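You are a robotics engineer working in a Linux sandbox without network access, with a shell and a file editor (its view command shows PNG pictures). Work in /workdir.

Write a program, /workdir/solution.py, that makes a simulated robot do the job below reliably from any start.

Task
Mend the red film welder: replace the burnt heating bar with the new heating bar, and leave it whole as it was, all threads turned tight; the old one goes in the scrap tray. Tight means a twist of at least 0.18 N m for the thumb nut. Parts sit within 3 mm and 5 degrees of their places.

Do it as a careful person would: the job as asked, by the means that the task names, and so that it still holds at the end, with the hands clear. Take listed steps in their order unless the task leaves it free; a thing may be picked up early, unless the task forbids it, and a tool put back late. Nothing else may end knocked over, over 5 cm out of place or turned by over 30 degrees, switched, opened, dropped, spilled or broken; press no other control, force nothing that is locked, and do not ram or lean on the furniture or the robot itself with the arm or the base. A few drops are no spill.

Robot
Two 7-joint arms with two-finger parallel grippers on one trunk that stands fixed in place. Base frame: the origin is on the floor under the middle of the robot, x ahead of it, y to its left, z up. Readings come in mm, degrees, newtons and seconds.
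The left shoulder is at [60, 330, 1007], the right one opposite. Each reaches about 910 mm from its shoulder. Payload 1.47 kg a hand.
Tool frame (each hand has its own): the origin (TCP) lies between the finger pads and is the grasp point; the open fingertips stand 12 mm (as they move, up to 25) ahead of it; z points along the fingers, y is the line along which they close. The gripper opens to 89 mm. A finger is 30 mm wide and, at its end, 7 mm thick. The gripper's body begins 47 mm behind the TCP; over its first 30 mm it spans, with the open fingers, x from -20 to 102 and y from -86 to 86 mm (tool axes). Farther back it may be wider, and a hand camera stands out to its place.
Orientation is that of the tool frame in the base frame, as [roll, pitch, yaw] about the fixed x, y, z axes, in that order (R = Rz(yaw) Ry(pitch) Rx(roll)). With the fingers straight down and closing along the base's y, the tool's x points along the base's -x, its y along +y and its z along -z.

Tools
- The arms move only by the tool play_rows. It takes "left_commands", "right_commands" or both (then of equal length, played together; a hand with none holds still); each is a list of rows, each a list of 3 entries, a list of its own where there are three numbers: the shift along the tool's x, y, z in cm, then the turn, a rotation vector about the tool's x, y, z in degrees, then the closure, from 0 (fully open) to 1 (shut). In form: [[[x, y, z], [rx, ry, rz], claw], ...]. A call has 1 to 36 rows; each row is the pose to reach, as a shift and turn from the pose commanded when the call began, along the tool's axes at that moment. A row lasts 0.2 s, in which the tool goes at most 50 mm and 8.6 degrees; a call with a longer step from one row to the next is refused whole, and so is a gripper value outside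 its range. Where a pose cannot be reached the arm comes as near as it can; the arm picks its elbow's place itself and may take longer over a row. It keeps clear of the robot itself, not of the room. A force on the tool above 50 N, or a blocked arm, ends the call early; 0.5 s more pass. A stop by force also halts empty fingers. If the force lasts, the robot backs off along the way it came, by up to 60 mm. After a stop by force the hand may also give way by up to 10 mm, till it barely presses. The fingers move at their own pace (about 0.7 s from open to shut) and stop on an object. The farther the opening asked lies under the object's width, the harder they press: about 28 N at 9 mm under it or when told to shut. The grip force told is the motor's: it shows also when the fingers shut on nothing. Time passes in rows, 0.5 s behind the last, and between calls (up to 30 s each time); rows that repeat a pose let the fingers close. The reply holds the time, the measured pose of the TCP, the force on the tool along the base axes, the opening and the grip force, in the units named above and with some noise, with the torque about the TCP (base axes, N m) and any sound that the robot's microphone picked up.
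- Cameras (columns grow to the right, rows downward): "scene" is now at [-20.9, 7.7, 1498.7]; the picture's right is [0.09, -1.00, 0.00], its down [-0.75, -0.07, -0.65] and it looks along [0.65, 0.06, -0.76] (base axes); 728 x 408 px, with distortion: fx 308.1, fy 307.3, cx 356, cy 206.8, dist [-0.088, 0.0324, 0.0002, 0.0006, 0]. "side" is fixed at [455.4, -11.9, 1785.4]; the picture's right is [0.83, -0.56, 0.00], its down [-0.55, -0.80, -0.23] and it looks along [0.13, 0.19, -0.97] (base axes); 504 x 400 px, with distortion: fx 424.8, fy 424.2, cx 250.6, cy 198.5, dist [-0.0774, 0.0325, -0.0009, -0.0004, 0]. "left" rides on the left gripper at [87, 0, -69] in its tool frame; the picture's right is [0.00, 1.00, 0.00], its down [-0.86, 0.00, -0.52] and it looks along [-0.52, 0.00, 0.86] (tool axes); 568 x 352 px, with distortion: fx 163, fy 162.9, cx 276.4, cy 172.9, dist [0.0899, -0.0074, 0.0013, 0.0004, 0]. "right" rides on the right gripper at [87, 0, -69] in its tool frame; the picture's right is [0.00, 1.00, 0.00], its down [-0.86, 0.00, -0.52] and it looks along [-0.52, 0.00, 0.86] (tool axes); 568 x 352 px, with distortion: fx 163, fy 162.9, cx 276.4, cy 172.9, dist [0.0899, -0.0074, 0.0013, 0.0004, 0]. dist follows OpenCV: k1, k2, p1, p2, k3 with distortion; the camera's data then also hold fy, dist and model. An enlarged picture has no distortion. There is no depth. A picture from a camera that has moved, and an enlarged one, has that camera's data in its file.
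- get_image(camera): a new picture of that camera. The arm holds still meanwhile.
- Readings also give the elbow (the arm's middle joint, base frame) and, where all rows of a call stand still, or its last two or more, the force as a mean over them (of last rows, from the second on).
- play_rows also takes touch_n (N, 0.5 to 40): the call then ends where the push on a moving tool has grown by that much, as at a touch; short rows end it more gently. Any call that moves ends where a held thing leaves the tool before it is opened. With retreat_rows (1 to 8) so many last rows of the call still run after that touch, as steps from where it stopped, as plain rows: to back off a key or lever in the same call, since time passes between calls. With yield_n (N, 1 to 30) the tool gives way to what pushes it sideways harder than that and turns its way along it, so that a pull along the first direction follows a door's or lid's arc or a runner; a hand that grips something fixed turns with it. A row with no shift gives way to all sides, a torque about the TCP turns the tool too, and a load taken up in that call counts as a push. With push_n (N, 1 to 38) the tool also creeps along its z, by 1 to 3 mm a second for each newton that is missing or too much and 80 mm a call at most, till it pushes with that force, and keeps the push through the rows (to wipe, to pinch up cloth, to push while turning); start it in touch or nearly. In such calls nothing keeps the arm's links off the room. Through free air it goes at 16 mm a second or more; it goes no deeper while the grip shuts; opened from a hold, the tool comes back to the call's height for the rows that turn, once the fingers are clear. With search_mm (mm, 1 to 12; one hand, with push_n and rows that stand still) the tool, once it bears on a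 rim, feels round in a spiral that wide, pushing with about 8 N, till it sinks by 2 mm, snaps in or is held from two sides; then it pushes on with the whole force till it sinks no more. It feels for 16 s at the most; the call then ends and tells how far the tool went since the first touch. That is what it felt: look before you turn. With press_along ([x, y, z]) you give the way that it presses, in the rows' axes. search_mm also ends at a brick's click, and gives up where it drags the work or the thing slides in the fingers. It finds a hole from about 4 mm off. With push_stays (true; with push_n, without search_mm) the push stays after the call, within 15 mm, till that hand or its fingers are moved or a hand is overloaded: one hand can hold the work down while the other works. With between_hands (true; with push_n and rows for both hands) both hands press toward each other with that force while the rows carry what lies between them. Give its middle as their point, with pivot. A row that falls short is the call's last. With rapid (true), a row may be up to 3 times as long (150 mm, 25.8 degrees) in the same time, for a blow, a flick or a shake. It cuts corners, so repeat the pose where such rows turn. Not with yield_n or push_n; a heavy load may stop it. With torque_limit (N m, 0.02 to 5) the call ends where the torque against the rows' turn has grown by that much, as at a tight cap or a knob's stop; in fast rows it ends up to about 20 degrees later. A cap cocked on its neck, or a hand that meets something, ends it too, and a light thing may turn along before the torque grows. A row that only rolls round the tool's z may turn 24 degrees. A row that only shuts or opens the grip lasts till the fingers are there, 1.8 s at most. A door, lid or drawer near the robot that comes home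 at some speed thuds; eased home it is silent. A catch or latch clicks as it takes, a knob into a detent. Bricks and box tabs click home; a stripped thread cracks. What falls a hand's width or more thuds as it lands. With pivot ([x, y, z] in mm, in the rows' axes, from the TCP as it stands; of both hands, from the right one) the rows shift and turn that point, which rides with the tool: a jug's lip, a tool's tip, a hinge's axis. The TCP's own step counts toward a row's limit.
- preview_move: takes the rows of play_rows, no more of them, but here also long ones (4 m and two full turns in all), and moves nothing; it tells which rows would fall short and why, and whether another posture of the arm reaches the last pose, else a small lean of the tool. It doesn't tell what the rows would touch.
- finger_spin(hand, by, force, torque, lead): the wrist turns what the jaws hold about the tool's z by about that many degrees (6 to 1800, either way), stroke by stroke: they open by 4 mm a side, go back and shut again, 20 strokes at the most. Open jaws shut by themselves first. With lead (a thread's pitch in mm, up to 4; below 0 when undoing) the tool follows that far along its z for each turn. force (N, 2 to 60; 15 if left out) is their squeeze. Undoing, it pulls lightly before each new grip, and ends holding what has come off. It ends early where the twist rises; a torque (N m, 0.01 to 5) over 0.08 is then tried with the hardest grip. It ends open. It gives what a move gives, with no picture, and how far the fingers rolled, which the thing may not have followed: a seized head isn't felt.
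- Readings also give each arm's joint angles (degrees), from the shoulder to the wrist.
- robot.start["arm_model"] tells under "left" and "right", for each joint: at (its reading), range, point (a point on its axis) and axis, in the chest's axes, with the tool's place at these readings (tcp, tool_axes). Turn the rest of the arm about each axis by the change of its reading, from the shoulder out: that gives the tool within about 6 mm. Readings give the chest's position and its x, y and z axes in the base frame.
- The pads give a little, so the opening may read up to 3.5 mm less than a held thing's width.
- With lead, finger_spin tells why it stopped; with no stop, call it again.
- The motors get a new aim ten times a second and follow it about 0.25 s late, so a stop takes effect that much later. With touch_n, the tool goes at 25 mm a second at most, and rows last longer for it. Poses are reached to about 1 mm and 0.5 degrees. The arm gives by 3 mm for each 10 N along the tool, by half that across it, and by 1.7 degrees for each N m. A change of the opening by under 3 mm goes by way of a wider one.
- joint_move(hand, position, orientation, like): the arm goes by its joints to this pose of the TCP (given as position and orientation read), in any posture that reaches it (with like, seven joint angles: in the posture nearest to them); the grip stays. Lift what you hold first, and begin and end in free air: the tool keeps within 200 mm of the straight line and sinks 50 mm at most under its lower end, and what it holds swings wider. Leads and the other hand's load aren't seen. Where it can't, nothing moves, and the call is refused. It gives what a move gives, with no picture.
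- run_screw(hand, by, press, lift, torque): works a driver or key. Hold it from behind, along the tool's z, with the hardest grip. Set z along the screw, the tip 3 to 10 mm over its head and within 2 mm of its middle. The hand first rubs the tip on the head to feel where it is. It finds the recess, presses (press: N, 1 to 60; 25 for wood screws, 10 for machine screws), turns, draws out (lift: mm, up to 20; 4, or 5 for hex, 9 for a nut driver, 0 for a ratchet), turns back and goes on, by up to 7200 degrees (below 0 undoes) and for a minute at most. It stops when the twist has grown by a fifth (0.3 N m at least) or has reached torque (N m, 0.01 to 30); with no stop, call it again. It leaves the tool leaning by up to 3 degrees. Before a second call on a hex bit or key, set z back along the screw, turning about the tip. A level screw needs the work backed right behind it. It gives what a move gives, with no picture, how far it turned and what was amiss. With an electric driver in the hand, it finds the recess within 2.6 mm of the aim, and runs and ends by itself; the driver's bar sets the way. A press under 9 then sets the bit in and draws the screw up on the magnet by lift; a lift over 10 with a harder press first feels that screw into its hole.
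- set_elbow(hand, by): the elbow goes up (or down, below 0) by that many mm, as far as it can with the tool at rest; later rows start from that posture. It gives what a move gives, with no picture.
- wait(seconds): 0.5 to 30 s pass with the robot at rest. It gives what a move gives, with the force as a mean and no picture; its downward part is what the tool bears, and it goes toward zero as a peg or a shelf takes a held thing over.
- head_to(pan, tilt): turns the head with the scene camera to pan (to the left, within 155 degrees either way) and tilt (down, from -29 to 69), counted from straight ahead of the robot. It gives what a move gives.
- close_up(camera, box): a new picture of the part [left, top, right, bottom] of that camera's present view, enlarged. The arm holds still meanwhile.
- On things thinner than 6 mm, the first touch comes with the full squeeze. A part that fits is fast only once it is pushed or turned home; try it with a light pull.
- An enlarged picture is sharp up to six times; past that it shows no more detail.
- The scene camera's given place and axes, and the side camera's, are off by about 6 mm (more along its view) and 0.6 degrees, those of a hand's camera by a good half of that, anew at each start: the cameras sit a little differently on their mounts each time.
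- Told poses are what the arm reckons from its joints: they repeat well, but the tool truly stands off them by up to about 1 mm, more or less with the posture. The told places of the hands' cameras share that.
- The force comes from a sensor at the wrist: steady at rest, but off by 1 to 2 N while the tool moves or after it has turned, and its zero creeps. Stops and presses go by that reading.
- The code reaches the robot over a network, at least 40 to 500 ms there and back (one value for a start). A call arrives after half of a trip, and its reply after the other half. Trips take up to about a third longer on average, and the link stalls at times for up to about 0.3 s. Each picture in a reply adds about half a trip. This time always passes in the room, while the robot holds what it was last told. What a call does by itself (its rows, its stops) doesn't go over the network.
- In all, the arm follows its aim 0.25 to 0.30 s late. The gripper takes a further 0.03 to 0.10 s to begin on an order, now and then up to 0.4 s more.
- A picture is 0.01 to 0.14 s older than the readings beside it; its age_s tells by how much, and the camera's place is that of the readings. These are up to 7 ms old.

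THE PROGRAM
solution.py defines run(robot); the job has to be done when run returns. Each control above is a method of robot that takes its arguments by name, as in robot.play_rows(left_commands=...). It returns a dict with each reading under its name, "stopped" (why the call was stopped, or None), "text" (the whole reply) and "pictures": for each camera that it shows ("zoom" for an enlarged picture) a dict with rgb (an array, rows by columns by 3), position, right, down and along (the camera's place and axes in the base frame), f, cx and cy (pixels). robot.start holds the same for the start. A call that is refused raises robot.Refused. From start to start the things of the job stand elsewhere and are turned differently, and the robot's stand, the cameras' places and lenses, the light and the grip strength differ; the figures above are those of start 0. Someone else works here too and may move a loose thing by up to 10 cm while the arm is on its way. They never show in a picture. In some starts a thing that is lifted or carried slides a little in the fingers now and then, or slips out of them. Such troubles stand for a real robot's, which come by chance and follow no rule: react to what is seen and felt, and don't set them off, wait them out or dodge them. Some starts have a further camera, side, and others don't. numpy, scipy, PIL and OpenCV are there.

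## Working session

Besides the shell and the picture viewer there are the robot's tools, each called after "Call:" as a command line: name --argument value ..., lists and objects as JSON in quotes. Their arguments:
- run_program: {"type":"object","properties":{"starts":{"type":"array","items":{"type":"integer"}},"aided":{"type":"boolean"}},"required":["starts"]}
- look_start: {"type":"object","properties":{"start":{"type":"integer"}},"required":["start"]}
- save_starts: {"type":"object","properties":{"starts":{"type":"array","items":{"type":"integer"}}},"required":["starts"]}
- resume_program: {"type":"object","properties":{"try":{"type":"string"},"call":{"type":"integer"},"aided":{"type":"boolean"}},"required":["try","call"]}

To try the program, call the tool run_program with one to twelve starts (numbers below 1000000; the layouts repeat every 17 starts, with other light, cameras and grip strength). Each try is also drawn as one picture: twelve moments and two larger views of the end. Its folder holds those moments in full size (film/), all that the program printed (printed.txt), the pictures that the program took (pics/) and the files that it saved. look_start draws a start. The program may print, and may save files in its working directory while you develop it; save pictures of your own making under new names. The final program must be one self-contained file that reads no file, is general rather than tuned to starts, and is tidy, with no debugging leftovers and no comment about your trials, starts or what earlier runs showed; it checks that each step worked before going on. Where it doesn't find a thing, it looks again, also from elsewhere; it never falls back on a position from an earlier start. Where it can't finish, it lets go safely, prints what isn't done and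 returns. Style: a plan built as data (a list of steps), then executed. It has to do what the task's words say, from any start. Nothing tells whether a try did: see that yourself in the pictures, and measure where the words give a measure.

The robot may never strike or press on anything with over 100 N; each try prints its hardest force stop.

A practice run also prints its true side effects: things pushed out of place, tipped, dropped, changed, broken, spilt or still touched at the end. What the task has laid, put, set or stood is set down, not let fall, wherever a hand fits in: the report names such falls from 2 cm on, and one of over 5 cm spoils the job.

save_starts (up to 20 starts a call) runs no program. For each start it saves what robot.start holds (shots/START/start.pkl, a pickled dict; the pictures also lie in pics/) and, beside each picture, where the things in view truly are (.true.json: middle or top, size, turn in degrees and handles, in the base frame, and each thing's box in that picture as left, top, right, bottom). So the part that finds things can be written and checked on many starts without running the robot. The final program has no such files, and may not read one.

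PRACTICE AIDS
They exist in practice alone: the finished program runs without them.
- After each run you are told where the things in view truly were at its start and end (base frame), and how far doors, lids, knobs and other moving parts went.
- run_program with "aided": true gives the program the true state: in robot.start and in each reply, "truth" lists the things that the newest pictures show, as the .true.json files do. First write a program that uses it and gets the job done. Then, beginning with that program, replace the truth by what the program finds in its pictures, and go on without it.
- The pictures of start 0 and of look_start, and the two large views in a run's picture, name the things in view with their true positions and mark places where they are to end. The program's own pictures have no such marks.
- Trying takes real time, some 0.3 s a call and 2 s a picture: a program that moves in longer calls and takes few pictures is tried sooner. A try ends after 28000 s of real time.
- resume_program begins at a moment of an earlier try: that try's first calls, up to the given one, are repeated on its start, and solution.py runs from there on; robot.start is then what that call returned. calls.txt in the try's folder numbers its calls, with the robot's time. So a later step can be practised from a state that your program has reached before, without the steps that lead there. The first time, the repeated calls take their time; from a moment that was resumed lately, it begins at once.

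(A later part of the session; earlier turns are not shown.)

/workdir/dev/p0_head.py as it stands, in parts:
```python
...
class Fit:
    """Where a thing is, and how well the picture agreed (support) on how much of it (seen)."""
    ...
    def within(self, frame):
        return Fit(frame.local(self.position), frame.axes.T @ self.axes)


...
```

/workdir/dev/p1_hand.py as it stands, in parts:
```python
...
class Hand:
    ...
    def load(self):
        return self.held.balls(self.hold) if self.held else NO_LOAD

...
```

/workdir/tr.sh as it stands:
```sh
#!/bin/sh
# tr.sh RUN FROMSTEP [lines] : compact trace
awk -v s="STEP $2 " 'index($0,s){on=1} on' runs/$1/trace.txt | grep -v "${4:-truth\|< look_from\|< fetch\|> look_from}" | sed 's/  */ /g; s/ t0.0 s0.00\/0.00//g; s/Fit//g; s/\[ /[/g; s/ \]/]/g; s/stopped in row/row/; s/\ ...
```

```bash
cd /workdir; ./tr.sh 015_start0 6 1; awk '/TRIAL/{on=1} on' runs/015_start0/trace.txt | grep -v "truth\|measure\|locate" | sed 's/  */ /g; s/ t0.0 s0.00\/0.00//g; s/Fit//g; s/\[ /[/g; s/ \]/]/g; s/stopped in row/row/; s/\[\., \., /[/; s/g18.0\/28//; s/the force on.*//' | cut -c1-330 | head -150
```

```text
 382.8 TRIAL (0, 0, 0) w
 385.5 c158 r n9 [634.0, 36.3, 878.9] [179.9, 0.1, 135.5] g18.2/28 F [1.0, 0.5, 0.5] T [-0.1, 0.15, 0.01] 
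 385.5 #10 find [([614.73 130.49 811.] y90.3), 5] -> ([614.29 129.59 809.58] y90.0 t0.0 s0.86/1.00) 
 385.5 #11 find [([615.65 -59.51 811.] y-89.7), 5] -> ([614.76 -61.28 809.03] y-89.7 t0.0 s0.86/1.00) 
 385.5 sightings [([614.2 34.73 -0.] y-89.9), 0.78]
 385.5 #12 find [([700.55 -30.91 861.06] y-44.6 t0.1 s0.00/0.00), 6] -> ([701.86 -30.93 860.15] y-44.7 t0.1 s0.94/1.00) 
 385.5 #13 find [([565.37 102.6 860.79] y135.4 t0.1 s0.00/0.00), 6] -> ([566.43 103.34 861.] y135.3 t0.1 s0.97/1.00) 
 385.5 sightings [([633.85 36.38 860.86] y-44.7 t0.2 s0.00/0.00), 0.09]
 390.6 c163 r n7 [612.3, 35.1, 851.5] [179.9, 0.4, 90.5] g18.2/28 F [0.3, 0.0, 0.0] T [0.01, 0.05, 0.0] 
 392.3 c164 r n4 [612.3, 34.9, 838.4] [180.0, 0.5, 90.5] g18.2/28 F [0.4, 0.0, -0.5] T [0.0, 0.05, 0.0] 
 392.3 target [613.11 35.05 809.97 90.26 -0.25 -0.]
 393.7 wait [-0.71 0.05 28.83 0.24 -0.25 -0.1]
 395.1 wait [-0.81 0.05 28.73 0.24 -0.25 -0.1]
 396.4 wait [-0.81 0.05 28.73 0.24 -0.25 -0.1]
 397.7 c168 r n2 [612.4, 35.1, 838.7] [179.9, 0.5, 90.5] g18.2/28 F [0.2, 0.3, -0.4] T [-0.05, 0.04, 0.0] 
 399.0 corr [0.49 -0.03 -0. -0.15 0. 0.] [-0.71 0.05 28.73 0.24 -0.25 -0.1] [-0.81 0.05 28.73 0.24 -0.25 -0.1]
 400.3 c170 r n2 [613.3, 35.1, 839.4] [179.9, 0.5, 90.0] g18.2/28 F [0.3, 0.5, -0.5] T [-0.08, 0.05, 0.0] 
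 401.7 corr [0.49 -0.03 -0. -0.15 0. 0.] [0.19 0.05 29.43 -0.26 -0.25 -0.1] [0.19 0.05 29.23 -0.26 -0.25 -0.1]
 402.9 c172 r n2 [613.3, 35.1, 839.2] [179.9, 0.5, 90.0] g18.2/28 F [0.3, 0.2, -0.4] T [-0.02, 0.05, 0.0] 
 404.3 corr [-0.11 -0.03 -0. 0.15 0. 0.] [0.19 0.05 29.23 -0.26 -0.25 -0.1] [0.19 0.05 29.23 -0.26 -0.25 -0.1]
 405.6 c174 r n2 [613.2, 35.1, 839.0] [179.9, 0.5, 90.5] g18.2/27 F [0.1, 0.0, -0.6] T [-0.01, 0.02, 0.0] 
 406.9 corr [-0.11 -0.03 -0. 0.15 0. 0.] [0.09 0.05 29.03 0.24 -0.25 -0.1] [0.19 0.05 29.03 0.24 -0.25 -0.1]
 408.2 c176 r n2 [613.3, 35.1, 839.0] [179.9, 0.5, 90.5] g18.2/28 F [0.4, 0.3, -0.6] T [-0.05, 0.07, -0.01] 
 409.6 corr [-0.11 -0.03 -0. -0.15 0. 0.] [0.19 0.05 29.03 0.24 -0.25 -0.1] [0.09 0.05 29.03 0.24 -0.25 -0.1]
 411.7 c178 r n28 {'touch_n': 2.5} [613.9, 35.4, 835.3] [179.9, 0.3, 90.5] g18.2/28 F [-0.4, -0.6, 0.9] T [0.15, -0.03, 0.01] STOP row 6 (right hand): 
 411.7 RESULT [0.79 0.35 25.33 0.24 -0.05 -0.1]
 416.0 c179 r n17 [614.0, 35.4, 834.5] [179.5, 0.6, 90.0] g18.2/28 F [2.6, 0.8, 0.0] T [-0.07, -0.07, -0.07] 
 417.5 c180 r n23 {'touch_n': 2.5} [613.8, 35.2, 834.2] [179.7, 0.8, 89.8] g18.2/28 F [1.6, 0.4, -0.2] T [-0.15, -0.02, -0.19] STOP row 3 (right hand): 
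 417.5 RESULT [0.69 0.15 24.23 -0.46 -0.55 -0.3]
 421.8 c181 r n17 [614.4, 35.4, 833.5] [179.6, 0.3, 90.1] g18.2/28 F [3.0, 0.2, -1.1] T [0.06, -0.09, 0.05] 
 424.8 c182 r n22 {'touch_n': 2.5} [614.0, 35.3, 824.3] [179.6, 0.3, 90.1] g18.2/28 F [3.9, 0.3, 0.0] T [0.05, -0.02, 0.01] STOP row 10 (right hand): 
 424.8 RESULT [0.89 0.25 14.33 -0.16 -0.05 -0.4]
 429.0 c183 r n17 [614.5, 34.0, 823.5] [179.7, 0.7, 90.2] g18.2/28 F [3.4, -0.1, 1.1] T [-0.21, -0.05, 0.01] 
 430.6 c184 r n14 {'touch_n': 2.5} [614.4, 33.9, 823.5] [179.5, 0.7, 90.2] g18.2/28 F [3.7, 1.1, -0.8] T [-0.12, -0.14, 0.02] STOP row 4 (right hand): 
 430.6 RESULT [1.29 -1.15 13.53 -0.06 -0.45 -0.5]
 434.9 c185 r n17 [614.4, 34.9, 822.9] [179.7, 0.2, 90.2] g18.2/28 F [2.3, -0.3, -1.1] T [0.06, -0.09, 0.03] 
 434.9 #14 find [([615.73 -60.41 804.85] y-89.9 t0.3 s0.00/0.00), 6] -> ([613.58 -60.53 805.35] y-89.9 t0.3 s0.95/1.00) 
 434.9 #15 find [([615.42 129.59 805.03] y90.1 t0.3 s0.00/0.00), 6] -> ([613.28 129.94 806.01] y90.1 t0.3 s0.96/1.00) 
 434.9 sightings [([613.59 35.11 805.05] y-89.9 t0.5 s0.00/0.00), 0.16]
 434.9 HOLD ([-0.47 1.11 17.55] y-179.9 t0.5 s0.00/0.00)
 438.5 c188 r n7 [612.8, 34.7, 853.3] [179.9, 0.3, 90.2] g18.2/28 F [-0.5, -0.2, -0.6] T [0.02, -0.08, 0.0] 
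 438.5 TRIAL (1.2, 0, 0) w
 439.8 c189 r n2 [613.1, 36.5, 852.6] [-179.6, 0.3, 90.2] g18.2/28 F [-0.5, 0.0, -0.7] T [0.0, -0.08, 0.0] 
 441.5 c190 r n4 [613.0, 36.4, 839.8] [-179.6, 0.3, 90.2] g18.2/28 F [-0.3, -0.2, -0.4] T [0.03, -0.04, 0.0] 
 441.5 target [614.33 35.35 809.55 90.22 -0.52 0.16]
 442.8 wait [-1.33 1.15 29.95 -0.02 0.22 0.24]
 444.2 wait [-1.33 1.15 29.95 -0.02 0.22 0.24]
 445.6 wait [-1.33 1.15 29.95 -0.02 0.22 0.24]
 446.8 c194 r n2 [614.1, 35.5, 839.2] [-179.6, 0.3, 90.2] g18.2/28 F [-0.4, 0.4, -0.5] T [-0.06, -0.06, 0.0] 
 448.2 corr [0.8 -0.69 -0. 0.01 -0. -0.] [-0.23 0.15 29.65 -0.02 0.22 0.24] [-0.23 0.15 29.65 -0.02 0.22 0.24]
 449.5 c196 r n2 [614.1, 35.5, 839.2] [-179.6, 0.3, 90.2] g18.2/28 F [-0.4, 0.2, -0.9] T [-0.03, -0.06, 0.0] 
 450.8 corr [0.14 -0.09 -0. 0.01 -0. -0.] [-0.23 0.15 29.65 -0.02 0.22 0.24] [-0.23 0.15 29.65 -0.02 0.22 0.24]
 452.1 c198 r n2 [614.1, 35.5, 839.2] [-179.6, 0.3, 90.2] g18.2/28 F [-0.2, -0.1, -0.7] T [0.0, -0.02, 0.0] 
 453.4 corr [0.14 -0.09 -0. 0.01 -0. -0.] [-0.23 0.15 29.65 -0.02 0.22 0.24] [-0.23 0.15 29.65 -0.02 0.22 0.24]
 454.7 c200 r n2 [614.1, 35.5, 839.2] [-179.6, 0.3, 90.2] g18.2/28 F [-0.4, 0.1, -0.7] T [-0.01, -0.05, 0.0] 
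 456.1 corr [0.14 -0.09 -0. 0.01 -0. -0.] [-0.23 0.15 29.65 -0.02 0.22 0.24] [-0.23 0.15 29.65 -0.02 0.22 0.24]
 457.3 c202 r n2 [614.1, 35.5, 839.2] [-179.6, 0.3, 90.2] g18.2/28 F [-0.5, 0.1, -0.6] T [-0.01, -0.07, 0.0] 
 458.7 corr [0.14 -0.09 -0. 0.01 -0. -0.] [-0.23 0.15 29.65 -0.02 0.22 0.24] [-0.23 0.15 29.65 -0.02 0.22 0.24]
 460.8 c204 r n28 {'touch_n': 2.5} [614.5, 35.5, 834.1] [-179.6, 0.3, 90.1] g18.2/27 F [1.1, -0.2, -1.0] T [0.04, 0.03, -0.02] STOP row 6 (right hand): 
 460.8 RESULT [1.37 0.15 24.55 -0.12 0.22 0.24]
 465.1 c205 r n17 [614.4, 35.4, 833.7] [-179.8, 0.4, 90.2] g18.2/28 F [1.8, 0.2, -1.5] T [-0.02, 0.0, -0.01] 
 467.9 c206 r n23 {'touch_n': 2.5} [614.4, 35.5, 824.2] [-179.7, 0.3, 90.2] g18.2/28 F [-0.2, -1.3, 0.4] T [0.19, -0.02, 0.0] STOP row 10 (right hand): 
 467.9 RESULT [1.27 0.15 14.65 -0.02 0.22 0.14]
 472.2 c207 r n17 [614.6, 35.2, 823.6] [-179.7, 0.3, 90.2] g18.2/27 F [1.8, -0.5, -0.7] T [0.1, 0.0, 0.03] 
 474.2 c208 r n14 {'touch_n': 2.5} [614.4, 35.0, 819.4] [-179.6, 0.3, 90.2] g18.2/28 F [1.2, 0.3, -1.3] T [-0.03, 0.0, 0.04] STOP row 6 (right hand): 
 474.2 RESULT [1.27 -0.35 9.85 -0.02 0.22 0.24]
 478.5 c209 r n17 [614.5, 35.1, 818.6] [-179.5, 0.3, 90.3] g18.2/29 F [2.7, 0.6, -0.7] T [0.03, -0.05, -0.09] 
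 480.3 c210 r n10 {'touch_n': 2.5} [614.5, 34.9, 815.7] [-179.5, 0.3, 90.3] g18.2/28 F [1.1, 0.2, -1.3] T [0.01, -0.06, -0.01] STOP row 5 (right hand): 
 480.3 RESULT [1.37 -0.45 6.15 0.08 0.22 0.34]
 484.6 c211 r n17 [614.5, 35.2, 815.4] [-179.6, 0.5, 90.2] g18.2/28 F [2.4, 0.7, -0.9] T [-0.05, -0.01, -0.12] 
 484.6 #16 find [([615.69 -60.42 797.82] y-89.9 t0.2 s0.00/0.00), 6] -> ([613.52 -59.63 798.33] y-89.9 t0.2 s0.87/1.00) 
 484.6 #17 find [([615.29 129.58 797.87] y90.1 t0.2 s0.00/0.00), 6] -> ([613.27 130.45 798.27] y90.0 t0.2 s0.84/0.86) 
 484.6 sightings [([613.54 35.52 797.98] y-89.9 t0.4 s0.00/0.00), 0.16]
 484.6 HOLD ([-0.21 1.12 17.45] y-179.9 t0.6 s0.00/0.00)
 488.4 c214 r n8 [613.9, 35.0, 852.7] [-179.4, 0.4, 90.5] g18.2/28 F [0.0, 0.0, -0.5] T [0.0, 0.02, -0.01] 
 488.4 TRIAL (0, 1.5, 0) w
 489.6 c215 r n2 [613.0, 37.2, 852.9] [-179.4, 0.4, 90.5] g18.2/28 F [0.0, 0.4, -0.7] T [-0.06, -0.01, 0.0] 
 491.3 c216 r n4 [613.0, 37.0, 839.4] [-179.4, 0.4, 90.5] g18.2/27 F [-0.2, 0.3, -0.7] T [-0.04, -0.02, 0.0] 
 491.3 target [613.18 36.6 809.45 90.27 -0.53 0.34]
 493.6 c217 r n28 {'touch_n': 2.5} [613.3, 37.4, 835.5] [-179.4, 0.2, 90.5] g18.2/28 F [0.4, -0.2, 0.2] T [0.09, 0.05, 0.0] STOP row 7 (right hand): 
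 493.6 RESULT [0.12 2.3 26.05 0.23 0.33 0.26]
 497.9 c218 r n17 [613.2, 37.1, 835.5] [-179.9, 0.3, 90.1] g18.2/28 F [1.3, -0.1, 2.6] T [0.3, 0.0, -0.09] 
 499.4 c219 r n24 {'touch_n': 2.5} [613.1, 37.4, 835.5] [-179.8, 0.3, 90.2] g18.2/28 F [0.6, 0.6, 1.1] T [0.13, -0.01, -0.05] STOP row 3 (right hand): 
 499.4 RESULT [-0.08 2.3 26.05 -0.07 0.23 -0.14]
 503.7 c220 r n17 [613.0, 36.9, 835.6] [-179.7, 0.4, 89.9] g18.2/28 F [1.0, 0.2, 2.1] T [0.25, 0.0, -0.07] 
 505.1 c221 r n24 {'touch_n': 2.5} [613.0, 36.9, 835.4] [-179.6, 0.3, 90.0] g18.2/28 F [-0.4, 0.4, 2.8] T [-0.24, 0.01, -0.07] STOP row 3 (right hand): 
 505.1 RESULT [-0.18 1.8 25.95 -0.27 0.23 0.06]
 509.4 c222 r n17 [614.2, 35.6, 833.7] [-179.7, 1.0, 90.0] g18.2/28 F [1.0, -2.3, -0.9] T [-0.06, -0.1, -0.14] 
 511.0 c223 r n24 {'touch_n': 2.5} [614.1, 35.7, 832.4] [-180.0, 1.0, 90.1] g18.2/28 F [3.3, -0.8, -1.9] T [-0.03, -0.02, 0.02] STOP row 4 (right hand): 
 511.0 RESULT [0.92 0.6 22.95 -0.17 -0.47 -0.34]
 515.3 c224 r n17 [614.1, 35.7, 831.9] [-179.8, 0.7, 90.2] g18.2/28 F [2.0, -3.1, -0.8] T [-0.01, 0.02, 0.08] 
 515.3 #18 find [([615.29 -59.72 814.73] y-89.9 t0.2 s0.00/0.00), 6] -> ([613.36 -58.94 815.06] y-89.8 t0.2 s0.95/1.00) 
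 515.3 #19 find [([615.04 130.28 814.17] y90.1 t0.2 s0.00/0.00), 6] -> ([613.09 130.6 813.94] y90.1 t0.2 s0.96/1.00) 
 515.3 sightings [([613.37 35.56 814.58] y-89.9 t0.2 s0.00/0.00), 0.14]
 515.3 HOLD ([-0.4 1.08 17.61] y-180.0 t0.7 s0.00/0.00)
 518.7 c227 r n5 [612.6, 37.0, 853.7] [-179.8, 0.5, 90.2] g18.2/28 F [-0.2, 0.3, -0.7] T [-0.04, -0.04, 0.0] 
 518.7 TRIAL (0, 0, 0.8) w
 521.0 c228 r n7 [632.1, 36.2, 880.7] [-179.5, 0.1, 135.4] g18.2/28 F [1.6, 0.2, 0.2] T [-0.05, 0.24, 0.02] 
 521.0 #20 find [([613.95 129.73 811.] y90.1), 5] -> ([614.08 129.45 809.73] y90.0 t0.0 s0.85/1.00) 
 521.0 #21 find [([614.44 -60.27 811.] y-89.9), 5] -> ([614.61 -61.58 809.15] y-89.7 t0.0 s0.86/1.00) 
 521.0 sightings [([614.01 34.54 -0.] y-89.9), 0.61]
 521.0 #22 find [([699.65 -30.46 862.44] y-44.7 t0.4 s0.00/0.00), 6] -> ([699.91 -30.67 862.32] y-44.7 t0.4 s0.96/1.00) 
 521.0 #23 find [([564.66 103.23 863.73] y135.3 t0.4 s0.00/0.00), 6] -> ([564.47 103.31 862.98] y135.4 t0.4 s0.94/0.95) 
 521.0 sightings [([632.07 36.45 863.09] y-44.7 t0.3 s0.00/0.00), 0.00]
 526.3 c233 r n7 [612.5, 35.9, 854.0] [-179.4, -0.1, 91.0] g18.2/28 F [0.3, 0.2, -0.5] T [-0.03, 0.05, 0.0] 
 528.0 c234 r n4 [611.9, 35.5, 840.7] [-179.4, -0.1, 91.1] g18.2/28 F [0.5, 0.0, -0.3] T [0.01, 0.07, 0.0] 
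 528.0 target [613.09 34.85 809.81 90.97 -0.35 0.48]
 530.3 c235 r n28 {'touch_n': 2.5} [612.1, 35.8, 835.4] [-179.4, 0.1, 91.2] g18.2/28 F [0.6, 0.7, 0.2] T [-0.16, -0.02, 0.06] STOP row 7 (right hand): 
 530.3 RESULT [-0.99 0.95 25.59 1.03 0.25 0.12]
 534.5 c236 r n17 [612.7, 35.2, 834.5] [-179.0, -0.3, 91.0] g18.2/28 F [1.9, -1.5, -0.4] T [0.06, 0.0, 0.08] 
 536.1 c237 r n23 {'touch_n': 2.5} [612.5, 35.2, 834.3] [-179.1, -0.4, 91.2] g18.2/28 F [0.5, -0.7, 0.6] T [-0.01, 0.01, 0.06] STOP row 3 (right hand): 
 536.1 RESULT [-0.59 0.35 24.49 1.03 0.75 0.42]
 540.3 c238 r n17 [612.9, 35.1, 834.1] [-179.4, -0.5, 90.8] g18.2/28 F [1.4, -1.7, 1.0] T [0.13, -0.05, 0.0] 
 541.8 c239 r n23 {'touch_n': 2.5} [612.3, 35.1, 834.1] [-179.5, -0.5, 91.1] g18.2/28 F [2.6, -0.5, -0.4] T [0.13, 0.0, 0.14] STOP row 3 (right hand): 
 541.8 RESULT [-0.79 0.25 24.29 0.93 0.85 0.02]
 546.1 c240 r n17 [612.1, 34.9, 833.3] [-179.4, -0.7, 91.1] g18.2/28 F [2.0, -1.6, 0.8] T [0.26, -0.09, 0.04] 
 547.6 c241 r n22 {'touch_n': 2.5} [611.9, 34.9, 833.2] [-179.4, -0.8, 91.2] g18.2/28 F [0.6, -0.9, 0.8] T [0.06, 0.0, 0.04] STOP row 3 (right hand): 
 547.6 RESULT [-1.19 0.05 23.39 1.03 1.15 0.12]
 551.9 c242 r n17 [614.0, 34.5, 832.1] [-179.3, -0.1, 90.4] g18.2/28 F [3.9, -0.8, -0.9] T [0.04, -0.13, -0.21] 
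 551.9 #24 find [([615.49 -60.67 813.54] y-89.6 t0.5 s0.00/0.00), 6] -> ([613.33 -60.37 813.23] y-89.8 t0.5 s0.93/1.00) 
 551.9 #25 find [([614.23 129.32 815.03] y90.4 t0.5 s0.00/0.00), 6] -> ([613.08 129.83 815.91] y90.1 t0.5 s0.97/0.86) 
 551.9 sightings [([613.32 34.9 814.37] y-89.9 t0.6 s0.00/0.00), 0.14]
 551.9 HOLD ([-0.25 1.08 17.55] y-179.8 t0.9 s0.00/0.00)
 555.1 c245 r n5 [611.5, 36.2, 852.8] [-179.1, -0.2, 90.9] g18.2/28 F [0.2, 0.0, -0.3] T [0.0, 0.02, 0.0] 
 555.1 TRIAL (2.2, 0, 0) w
 556.4 c246 r n2 [615.2, 36.5, 852.6] [-179.2, 1.3, 90.4] g18.2/28 F [0.0, -0.1, -0.8] T [0.02, 0.0, 0.0] 
 558.0 c247 r n4 [614.9, 36.3, 839.6] [-179.2, 1.3, 90.4] g18.2/28 F [0.1, 0.1, -0.7] T [-0.01, 0.02, 0.0] 
 558.0 target [615.32 34.99 809.56 90.4 -0.69 0.6]
 560.1 c248 r n28 {'touch_n': 2.5} [615.1, 35.9, 835.1] [-179.2, 1.3, 90.4] g18.2/28 F [-0.2, -0.1, 0.2] T [-0.06, 0.0, 0.01] STOP row 6 (right hand): 
 560.1 RESULT [1.98 0.91 25.54 -0. -0.61 0.2]
 564.4 c249 r n17 [615.1, 35.9, 835.0] [-179.2, 1.4, 90.1] g18.2/28 F [0.3, 0.2, -0.1] T [-0.03, 0.04, -0.01] 
 567.4 c250 r n23 {'touch_n': 2.5} [615.5, 35.8, 825.2] [-179.2, 1.1, 90.1] g18.2/28 F [-1.0, -0.9, 0.3] T [0.16, -0.09, 0.01] STOP row 11 (right hand): 
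 567.4 RESULT [2.38 0.81 15.64 -0.3 -0.41 0.2]
 571.6 c251 r n17 [615.2, 35.8, 823.8] [-179.3, 1.5, 90.2] g18.2/28 F [-0.5, -0.8, -0.5] T [0.07, -0.09, -0.01] 
 575.4 c252 r n15 {'touch_n': 2.5} [615.1, 35.7, 810.0] [-179.3, 1.5, 90.2] g18.2/28 F [0.1, -0.9, 0.2] T [0.0, 0.0, 0.0] STOP row 14 (right hand): 
 575.4 RESULT [1.98 0.71 0.44 -0.2 -0.81 0.1]
 575.4 #26 find [([615.87 -59.99 793.79] y-90.1 t0.8 s0.00/0.00), 6] -> ([614.3 -59.26 794.53] y-89.9 t0.8 s0.85/1.00) 
 575.4 #27 find [([616.06 129.99 791.11] y89.9 t0.8 s0.00/0.00), 6] -> ([613.87 130.24 791.8] y90.1 t0.8 s0.82/0.86) 
 575.4 sightings [([614.21 35.33 792.64] y-89.9 t1.0 s0.00/0.00), 0.15]
 575.4 HOLD ([-0.06 1.07 17.41] y-180.0 t1.1 s0.00/0.00)
 579.5 c255 r n9 [615.2, 36.5, 852.6] [-179.3, 1.5, 90.2] g18.2/28 F [0.2, -0.1, -1.0] T [0.01, 0.02, 0.0] 
 579.5 TRIAL (-1.2, 0, 0) s
 581.8 c256 r n7 [633.3, 35.4, 879.5] [-179.3, 0.8, 135.2] g18.2/28 F [1.3, 0.5, -0.2] T [-0.09, 0.19, 0.02] 
 581.8 #28 find [([613.77 129.54 811.] y90.1), 5] -> ([613.78 129.65 809.76] y90.0 t0.0 s0.88/1.00) 
 581.8 #29 find [([614.26 -60.46 811.] y-89.9), 5] -> ([614.26 -61.28 809.22] y-89.8 t0.0 s0.85/1.00) 
 581.8 sightings [([613.72 34.75 -0.] y-89.9), 0.63]
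 581.8 #30 find [([700.31 -31.3 862.45] y-44.9), 6] -> ([700.84 -31.81 862.07] y-44.8 t0.0 s0.97/1.00) 
 581.8 #31 find [([565.77 102.85 862.52] y135.1), 6] -> ([565.83 102.72 861.74] y135.2 t0.0 s0.99/0.86) 
 581.8 sightings [([633.2 35.61 862.48] y-44.9 t0.1 s0.00/0.00), 0.00]
 586.9 c261 r n7 [611.8, 35.1, 853.0] [-179.2, 0.3, 90.5] g18.2/28 F [0.1, 0.5, -0.9] T [-0.08, 0.01, 0.0] 
```

```bash
cd /workdir; awk '/TRIAL \(-1.2/{on=1} on' runs/015_start0/trace.txt | grep -v "truth\|measure\|locate\|find\|^left\|^right\|^chest\|^head" | sed 's/  */ /g; s/ t0.0 s0.00\/0.00//g; s/Fit//g; s/\[ /[/g; s/ \]/]/g; s/stopped in row/row/; s/\[\., \., /[/; s/g18.0\/28//; s/the force on.*//' | cut -c1-400 | tail -n +8 | head -42;  ./py <<'E'
from dev.lib import *
load('p0_head','p1_hand','p2_vision','p3_parts')
s=pickle.load(open('runs/014_start0/states.pkl','rb'))[6]
for h in s['objects'][2:4]:
    d=dict(h[1]);print(d['eye'][1],d['camera_fix'])
st=pickle.load(open('shots/0/start.pkl','rb'))
for h in ('left','right'):
    print(Fit(np.array(st['pictures'][h]['position']),np.eye(3)).within(Fit(np.array(st[h+'_position']),Rotation.from_euler('xyz',st[h+'_orientation'],degrees=True).as_matrix())).position)
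E
```

```text
 590.8 c263 r n28 {'touch_n': 2.5} [611.8, 35.8, 835.4] [-179.2, 0.5, 90.6] g18.2/28 F [0.0, 0.0, 0.9] T [-0.09, -0.01, 0.01] STOP row 7 (right hand): 
 590.8 RESULT [-1.08 0.66 25.61 0.45 0.09 0.04]
 598.0 c264 r n2 {'push_n': 4.0, 'search_mm': 3.0} [614.6, 34.5, 809.7] [-179.8, 0.0, 89.8] g18.2/28 F [0.22, 0.06, 1.82] T [0.03, -0.01, 0.01] STOP row 2 (right hand): it sank and bears again, or is held fro 
 598.0 4]
the right tool went since the first touch: [2.7, -1.4, -25.6]
 599.5 c265 r n3 {'touch_n': 2.5} [614.6, 34.5, 809.7] [-179.8, 0.1, 89.8] g18.2/28 F [0.1, 0.1, 0.5] T [0.01, -0.02, 0.01] STOP row 3 (right hand): 
 599.5 RESULT [1.72 -0.64 -0.09 -0.35 0.49 -0.56]
 599.5 sightings [([613.92 34.69 792.09] y-90.2 t0.7 s0.00/0.00), 0.14]
 599.5 HOLD ([0.03 1.08 17.34] y180.0 t1.2 s0.00/0.00)
 603.6 c268 r n9 [614.4, 34.3, 852.9] [-179.7, 0.1, 89.8] g18.2/28 F [0.0, -0.1, -0.7] T [0.02, 0.0, 0.0] 
 603.6 TRIAL (-2.2, 0, 0.3) s
 604.8 c269 r n2 [610.6, 34.7, 852.3] [-179.0, 0.9, 90.6] g18.2/28 F [-0.1, -0.7, -0.3] T [0.11, -0.01, 0.0] 
 606.5 c270 r n4 [610.6, 34.5, 839.1] [-179.0, 0.9, 90.6] g18.2/28 F [-0.1, -0.3, -0.4] T [0.04, -0.02, 0.0] 
 606.5 target [610.73 34.94 809.36 90.44 -0.77 0.94]
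 608.7 c271 r n28 {'touch_n': 2.5} [611.5, 35.3, 835.4] [-179.0, 0.5, 90.6] g18.2/28 F [0.0, 0.4, 0.3] T [0.13, -0.02, -0.01] STOP row 7 (right hand): 
 608.7 RESULT [-1.43 0.36 26.04 0.46 0.27 0.06]
 616.0 c272 r n2 {'push_n': 4.0, 'search_mm': 3.0} [609.3, 34.0, 823.8] [-178.7, 0.9, 94.1] g18.2/28 F [0.55, -0.07, 2.56] T [0.08, 0.08, 0.0] STOP row 2 (right hand): it sank and bears again, or is held fro 
 616.0]
the right tool went since the first touch: [-1.9, -1.6, -11.5]
 617.5 c273 r n15 {'touch_n': 2.5} [609.6, 34.5, 823.7] [-178.7, 0.9, 94.1] g18.2/28 F [-0.2, 0.2, 0.6] T [-0.1, 0.01, -0.02] STOP row 3 (right hand): 
 617.5 RESULT [-3.33 -0.44 14.34 3.96 -0.13 0.36]
 622.4 c274 r n2 {'push_n': 4.0, 'search_mm': 3.0} [608.9, 34.9, 809.9] [-178.9, -0.2, 94.3] g18.2/28 F [-0.47, -0.08, 1.97] T [-0.08, 0.0, 0.01] STOP row 2 (right hand): it sank and bears again, or is held fro 
 622.4 0]
the right tool went since the first touch: [-0.7, 0.3, -13.5]
 624.0 c275 r n3 {'touch_n': 2.5} [608.9, 34.9, 809.9] [-178.9, -0.2, 94.3] g18.2/28 F [0.4, -0.2, 0.4] T [0.01, 0.03, -0.01] STOP row 3 (right hand): 
 624.0 RESULT [-4.03 -0.04 0.54 4.16 0.97 0.16]
 624.0 sightings [([607.87 35.35 792.76] y-85.7 t1.0 s0.00/0.00), 0.14]
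 624.0 HOLD ([-0.22 1.07 17.37] y179.9 t1.4 s0.00/0.00)
 627.9 c278 r n9 [608.7, 34.4, 852.3] [-178.9, -0.2, 94.3] g18.2/28 F [0.2, 0.2, -0.2] T [-0.02, 0.03, 0.01] 
[ 86.52   1.02 -68.75] [2.39 1.31 1.84 0.17 0.45 0.09]
[ 87.2    1.05 -69.3 ] [0. 0. 0. 0. 0. 0.]
[ 86.42   0.82 -68.75]
[ 87.3    0.95 -69.3 ]
```

```bash
cd /workdir; ls; ls dev runs | head -100; wc -l dev/p*.py; cat build.sh resume.sh tr.sh mocks.sh
```

```text
__pycache__
build.sh
dev
mocks.sh
pics
py
resume.sh
runs
shots
solution.py
start0
tab.py
tr.sh
v
dev:
base.py
e1.py
lib.py
mock.py
mont.py
old_p3.py
p0_head.py
p1_hand.py
p2_vision.py
p3_parts.py
p4_bench.py
p5_job.py
p9_debug.py
t_bar.py
t_geo.py
t_nut.py
t_survey.py
util.py

runs:
002_start2
003_start0
004_start0
005_start0
006_start0
007_start0
008_start0
008_start10
008_start11
008_start2
008_start4
008_start9
009_start0
010_start17
010_start34
010_start51
010_start68
012_start0
012_start6
013_start0
013_start13
013_start9
014_start0
014_start2
014_start6
014_start9
015_start0
  149 dev/p0_head.py
  245 dev/p1_hand.py
  429 dev/p2_vision.py
  135 dev/p3_parts.py
  224 dev/p4_bench.py
  591 dev/p5_job.py
  129 dev/p9_debug.py
 1902 total
#!/bin/sh
cd /workdir && cat dev/p0_head.py dev/p1_hand.py dev/p2_vision.py dev/p3_parts.py dev/p4_bench.py dev/p5_job.py "$@" > solution.py && python3 -m py_compile solution.py && wc -l solution.py
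#!/bin/sh
# resume.sh RUN STEP [STOP] [hook file]
cd /workdir; python3 - "$@" <<'X'
import pickle,sys,base64
s=pickle.load(open(f'runs/{sys.argv[1]}/states.pkl','rb'))[int(sys.argv[2])]
if len(sys.argv)>3: s['stop']=int(sys.argv[3])
open('/tmp/resume.py','w').write('import base64\nRESUME = pickle.loads(base64.b64decode(%r))\n'%base64.b64encode(pickle.dumps(s)))
print('call',s['call'])
X
./build.sh dev/p9_debug.py /tmp/resume.py $4
#!/bin/sh
# tr.sh RUN FROMSTEP [lines] : compact trace
awk -v s="STEP $2 " 'index($0,s){on=1} on' runs/$1/trace.txt | grep -v "${4:-truth\|< look_from\|< fetch\|> look_from}" | sed 's/  */ /g; s/ t0.0 s0.00\/0.00//g; s/Fit//g; s/\[ /[/g; s/ \]/]/g; s/stopped in row/row/; s/\[\., \., /[/; s/ T \[.*\] *$//' | cut -c1-190 | head -${3:-60}
#!/bin/bash
cd /workdir; rm -f /tmp/map_*.png; A=();B=();i=0; for x in "$@"; do if ((i++%2)); then A+=($x); else B+=($x); fi; done
timeout 560 python3 -m dev.mock "${A[@]}" > /tmp/m1.txt 2>&1 & timeout 560 python3 -m dev.mock "${B[@]}" > /tmp/m2.txt 2>&1; wait
cat /tmp/m1.txt /tmp/m2.txt | cut -c1-150 | uniq | grep -v "^Not done" | sed ':a;N;$!ba;s/mended.\n/mended./g' | head -70
python3 -c "
from dev.util import *
sheet([np.array(Image.open(f)) for f in sorted(glob.glob('/tmp/map_*.png'))],3)"
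```

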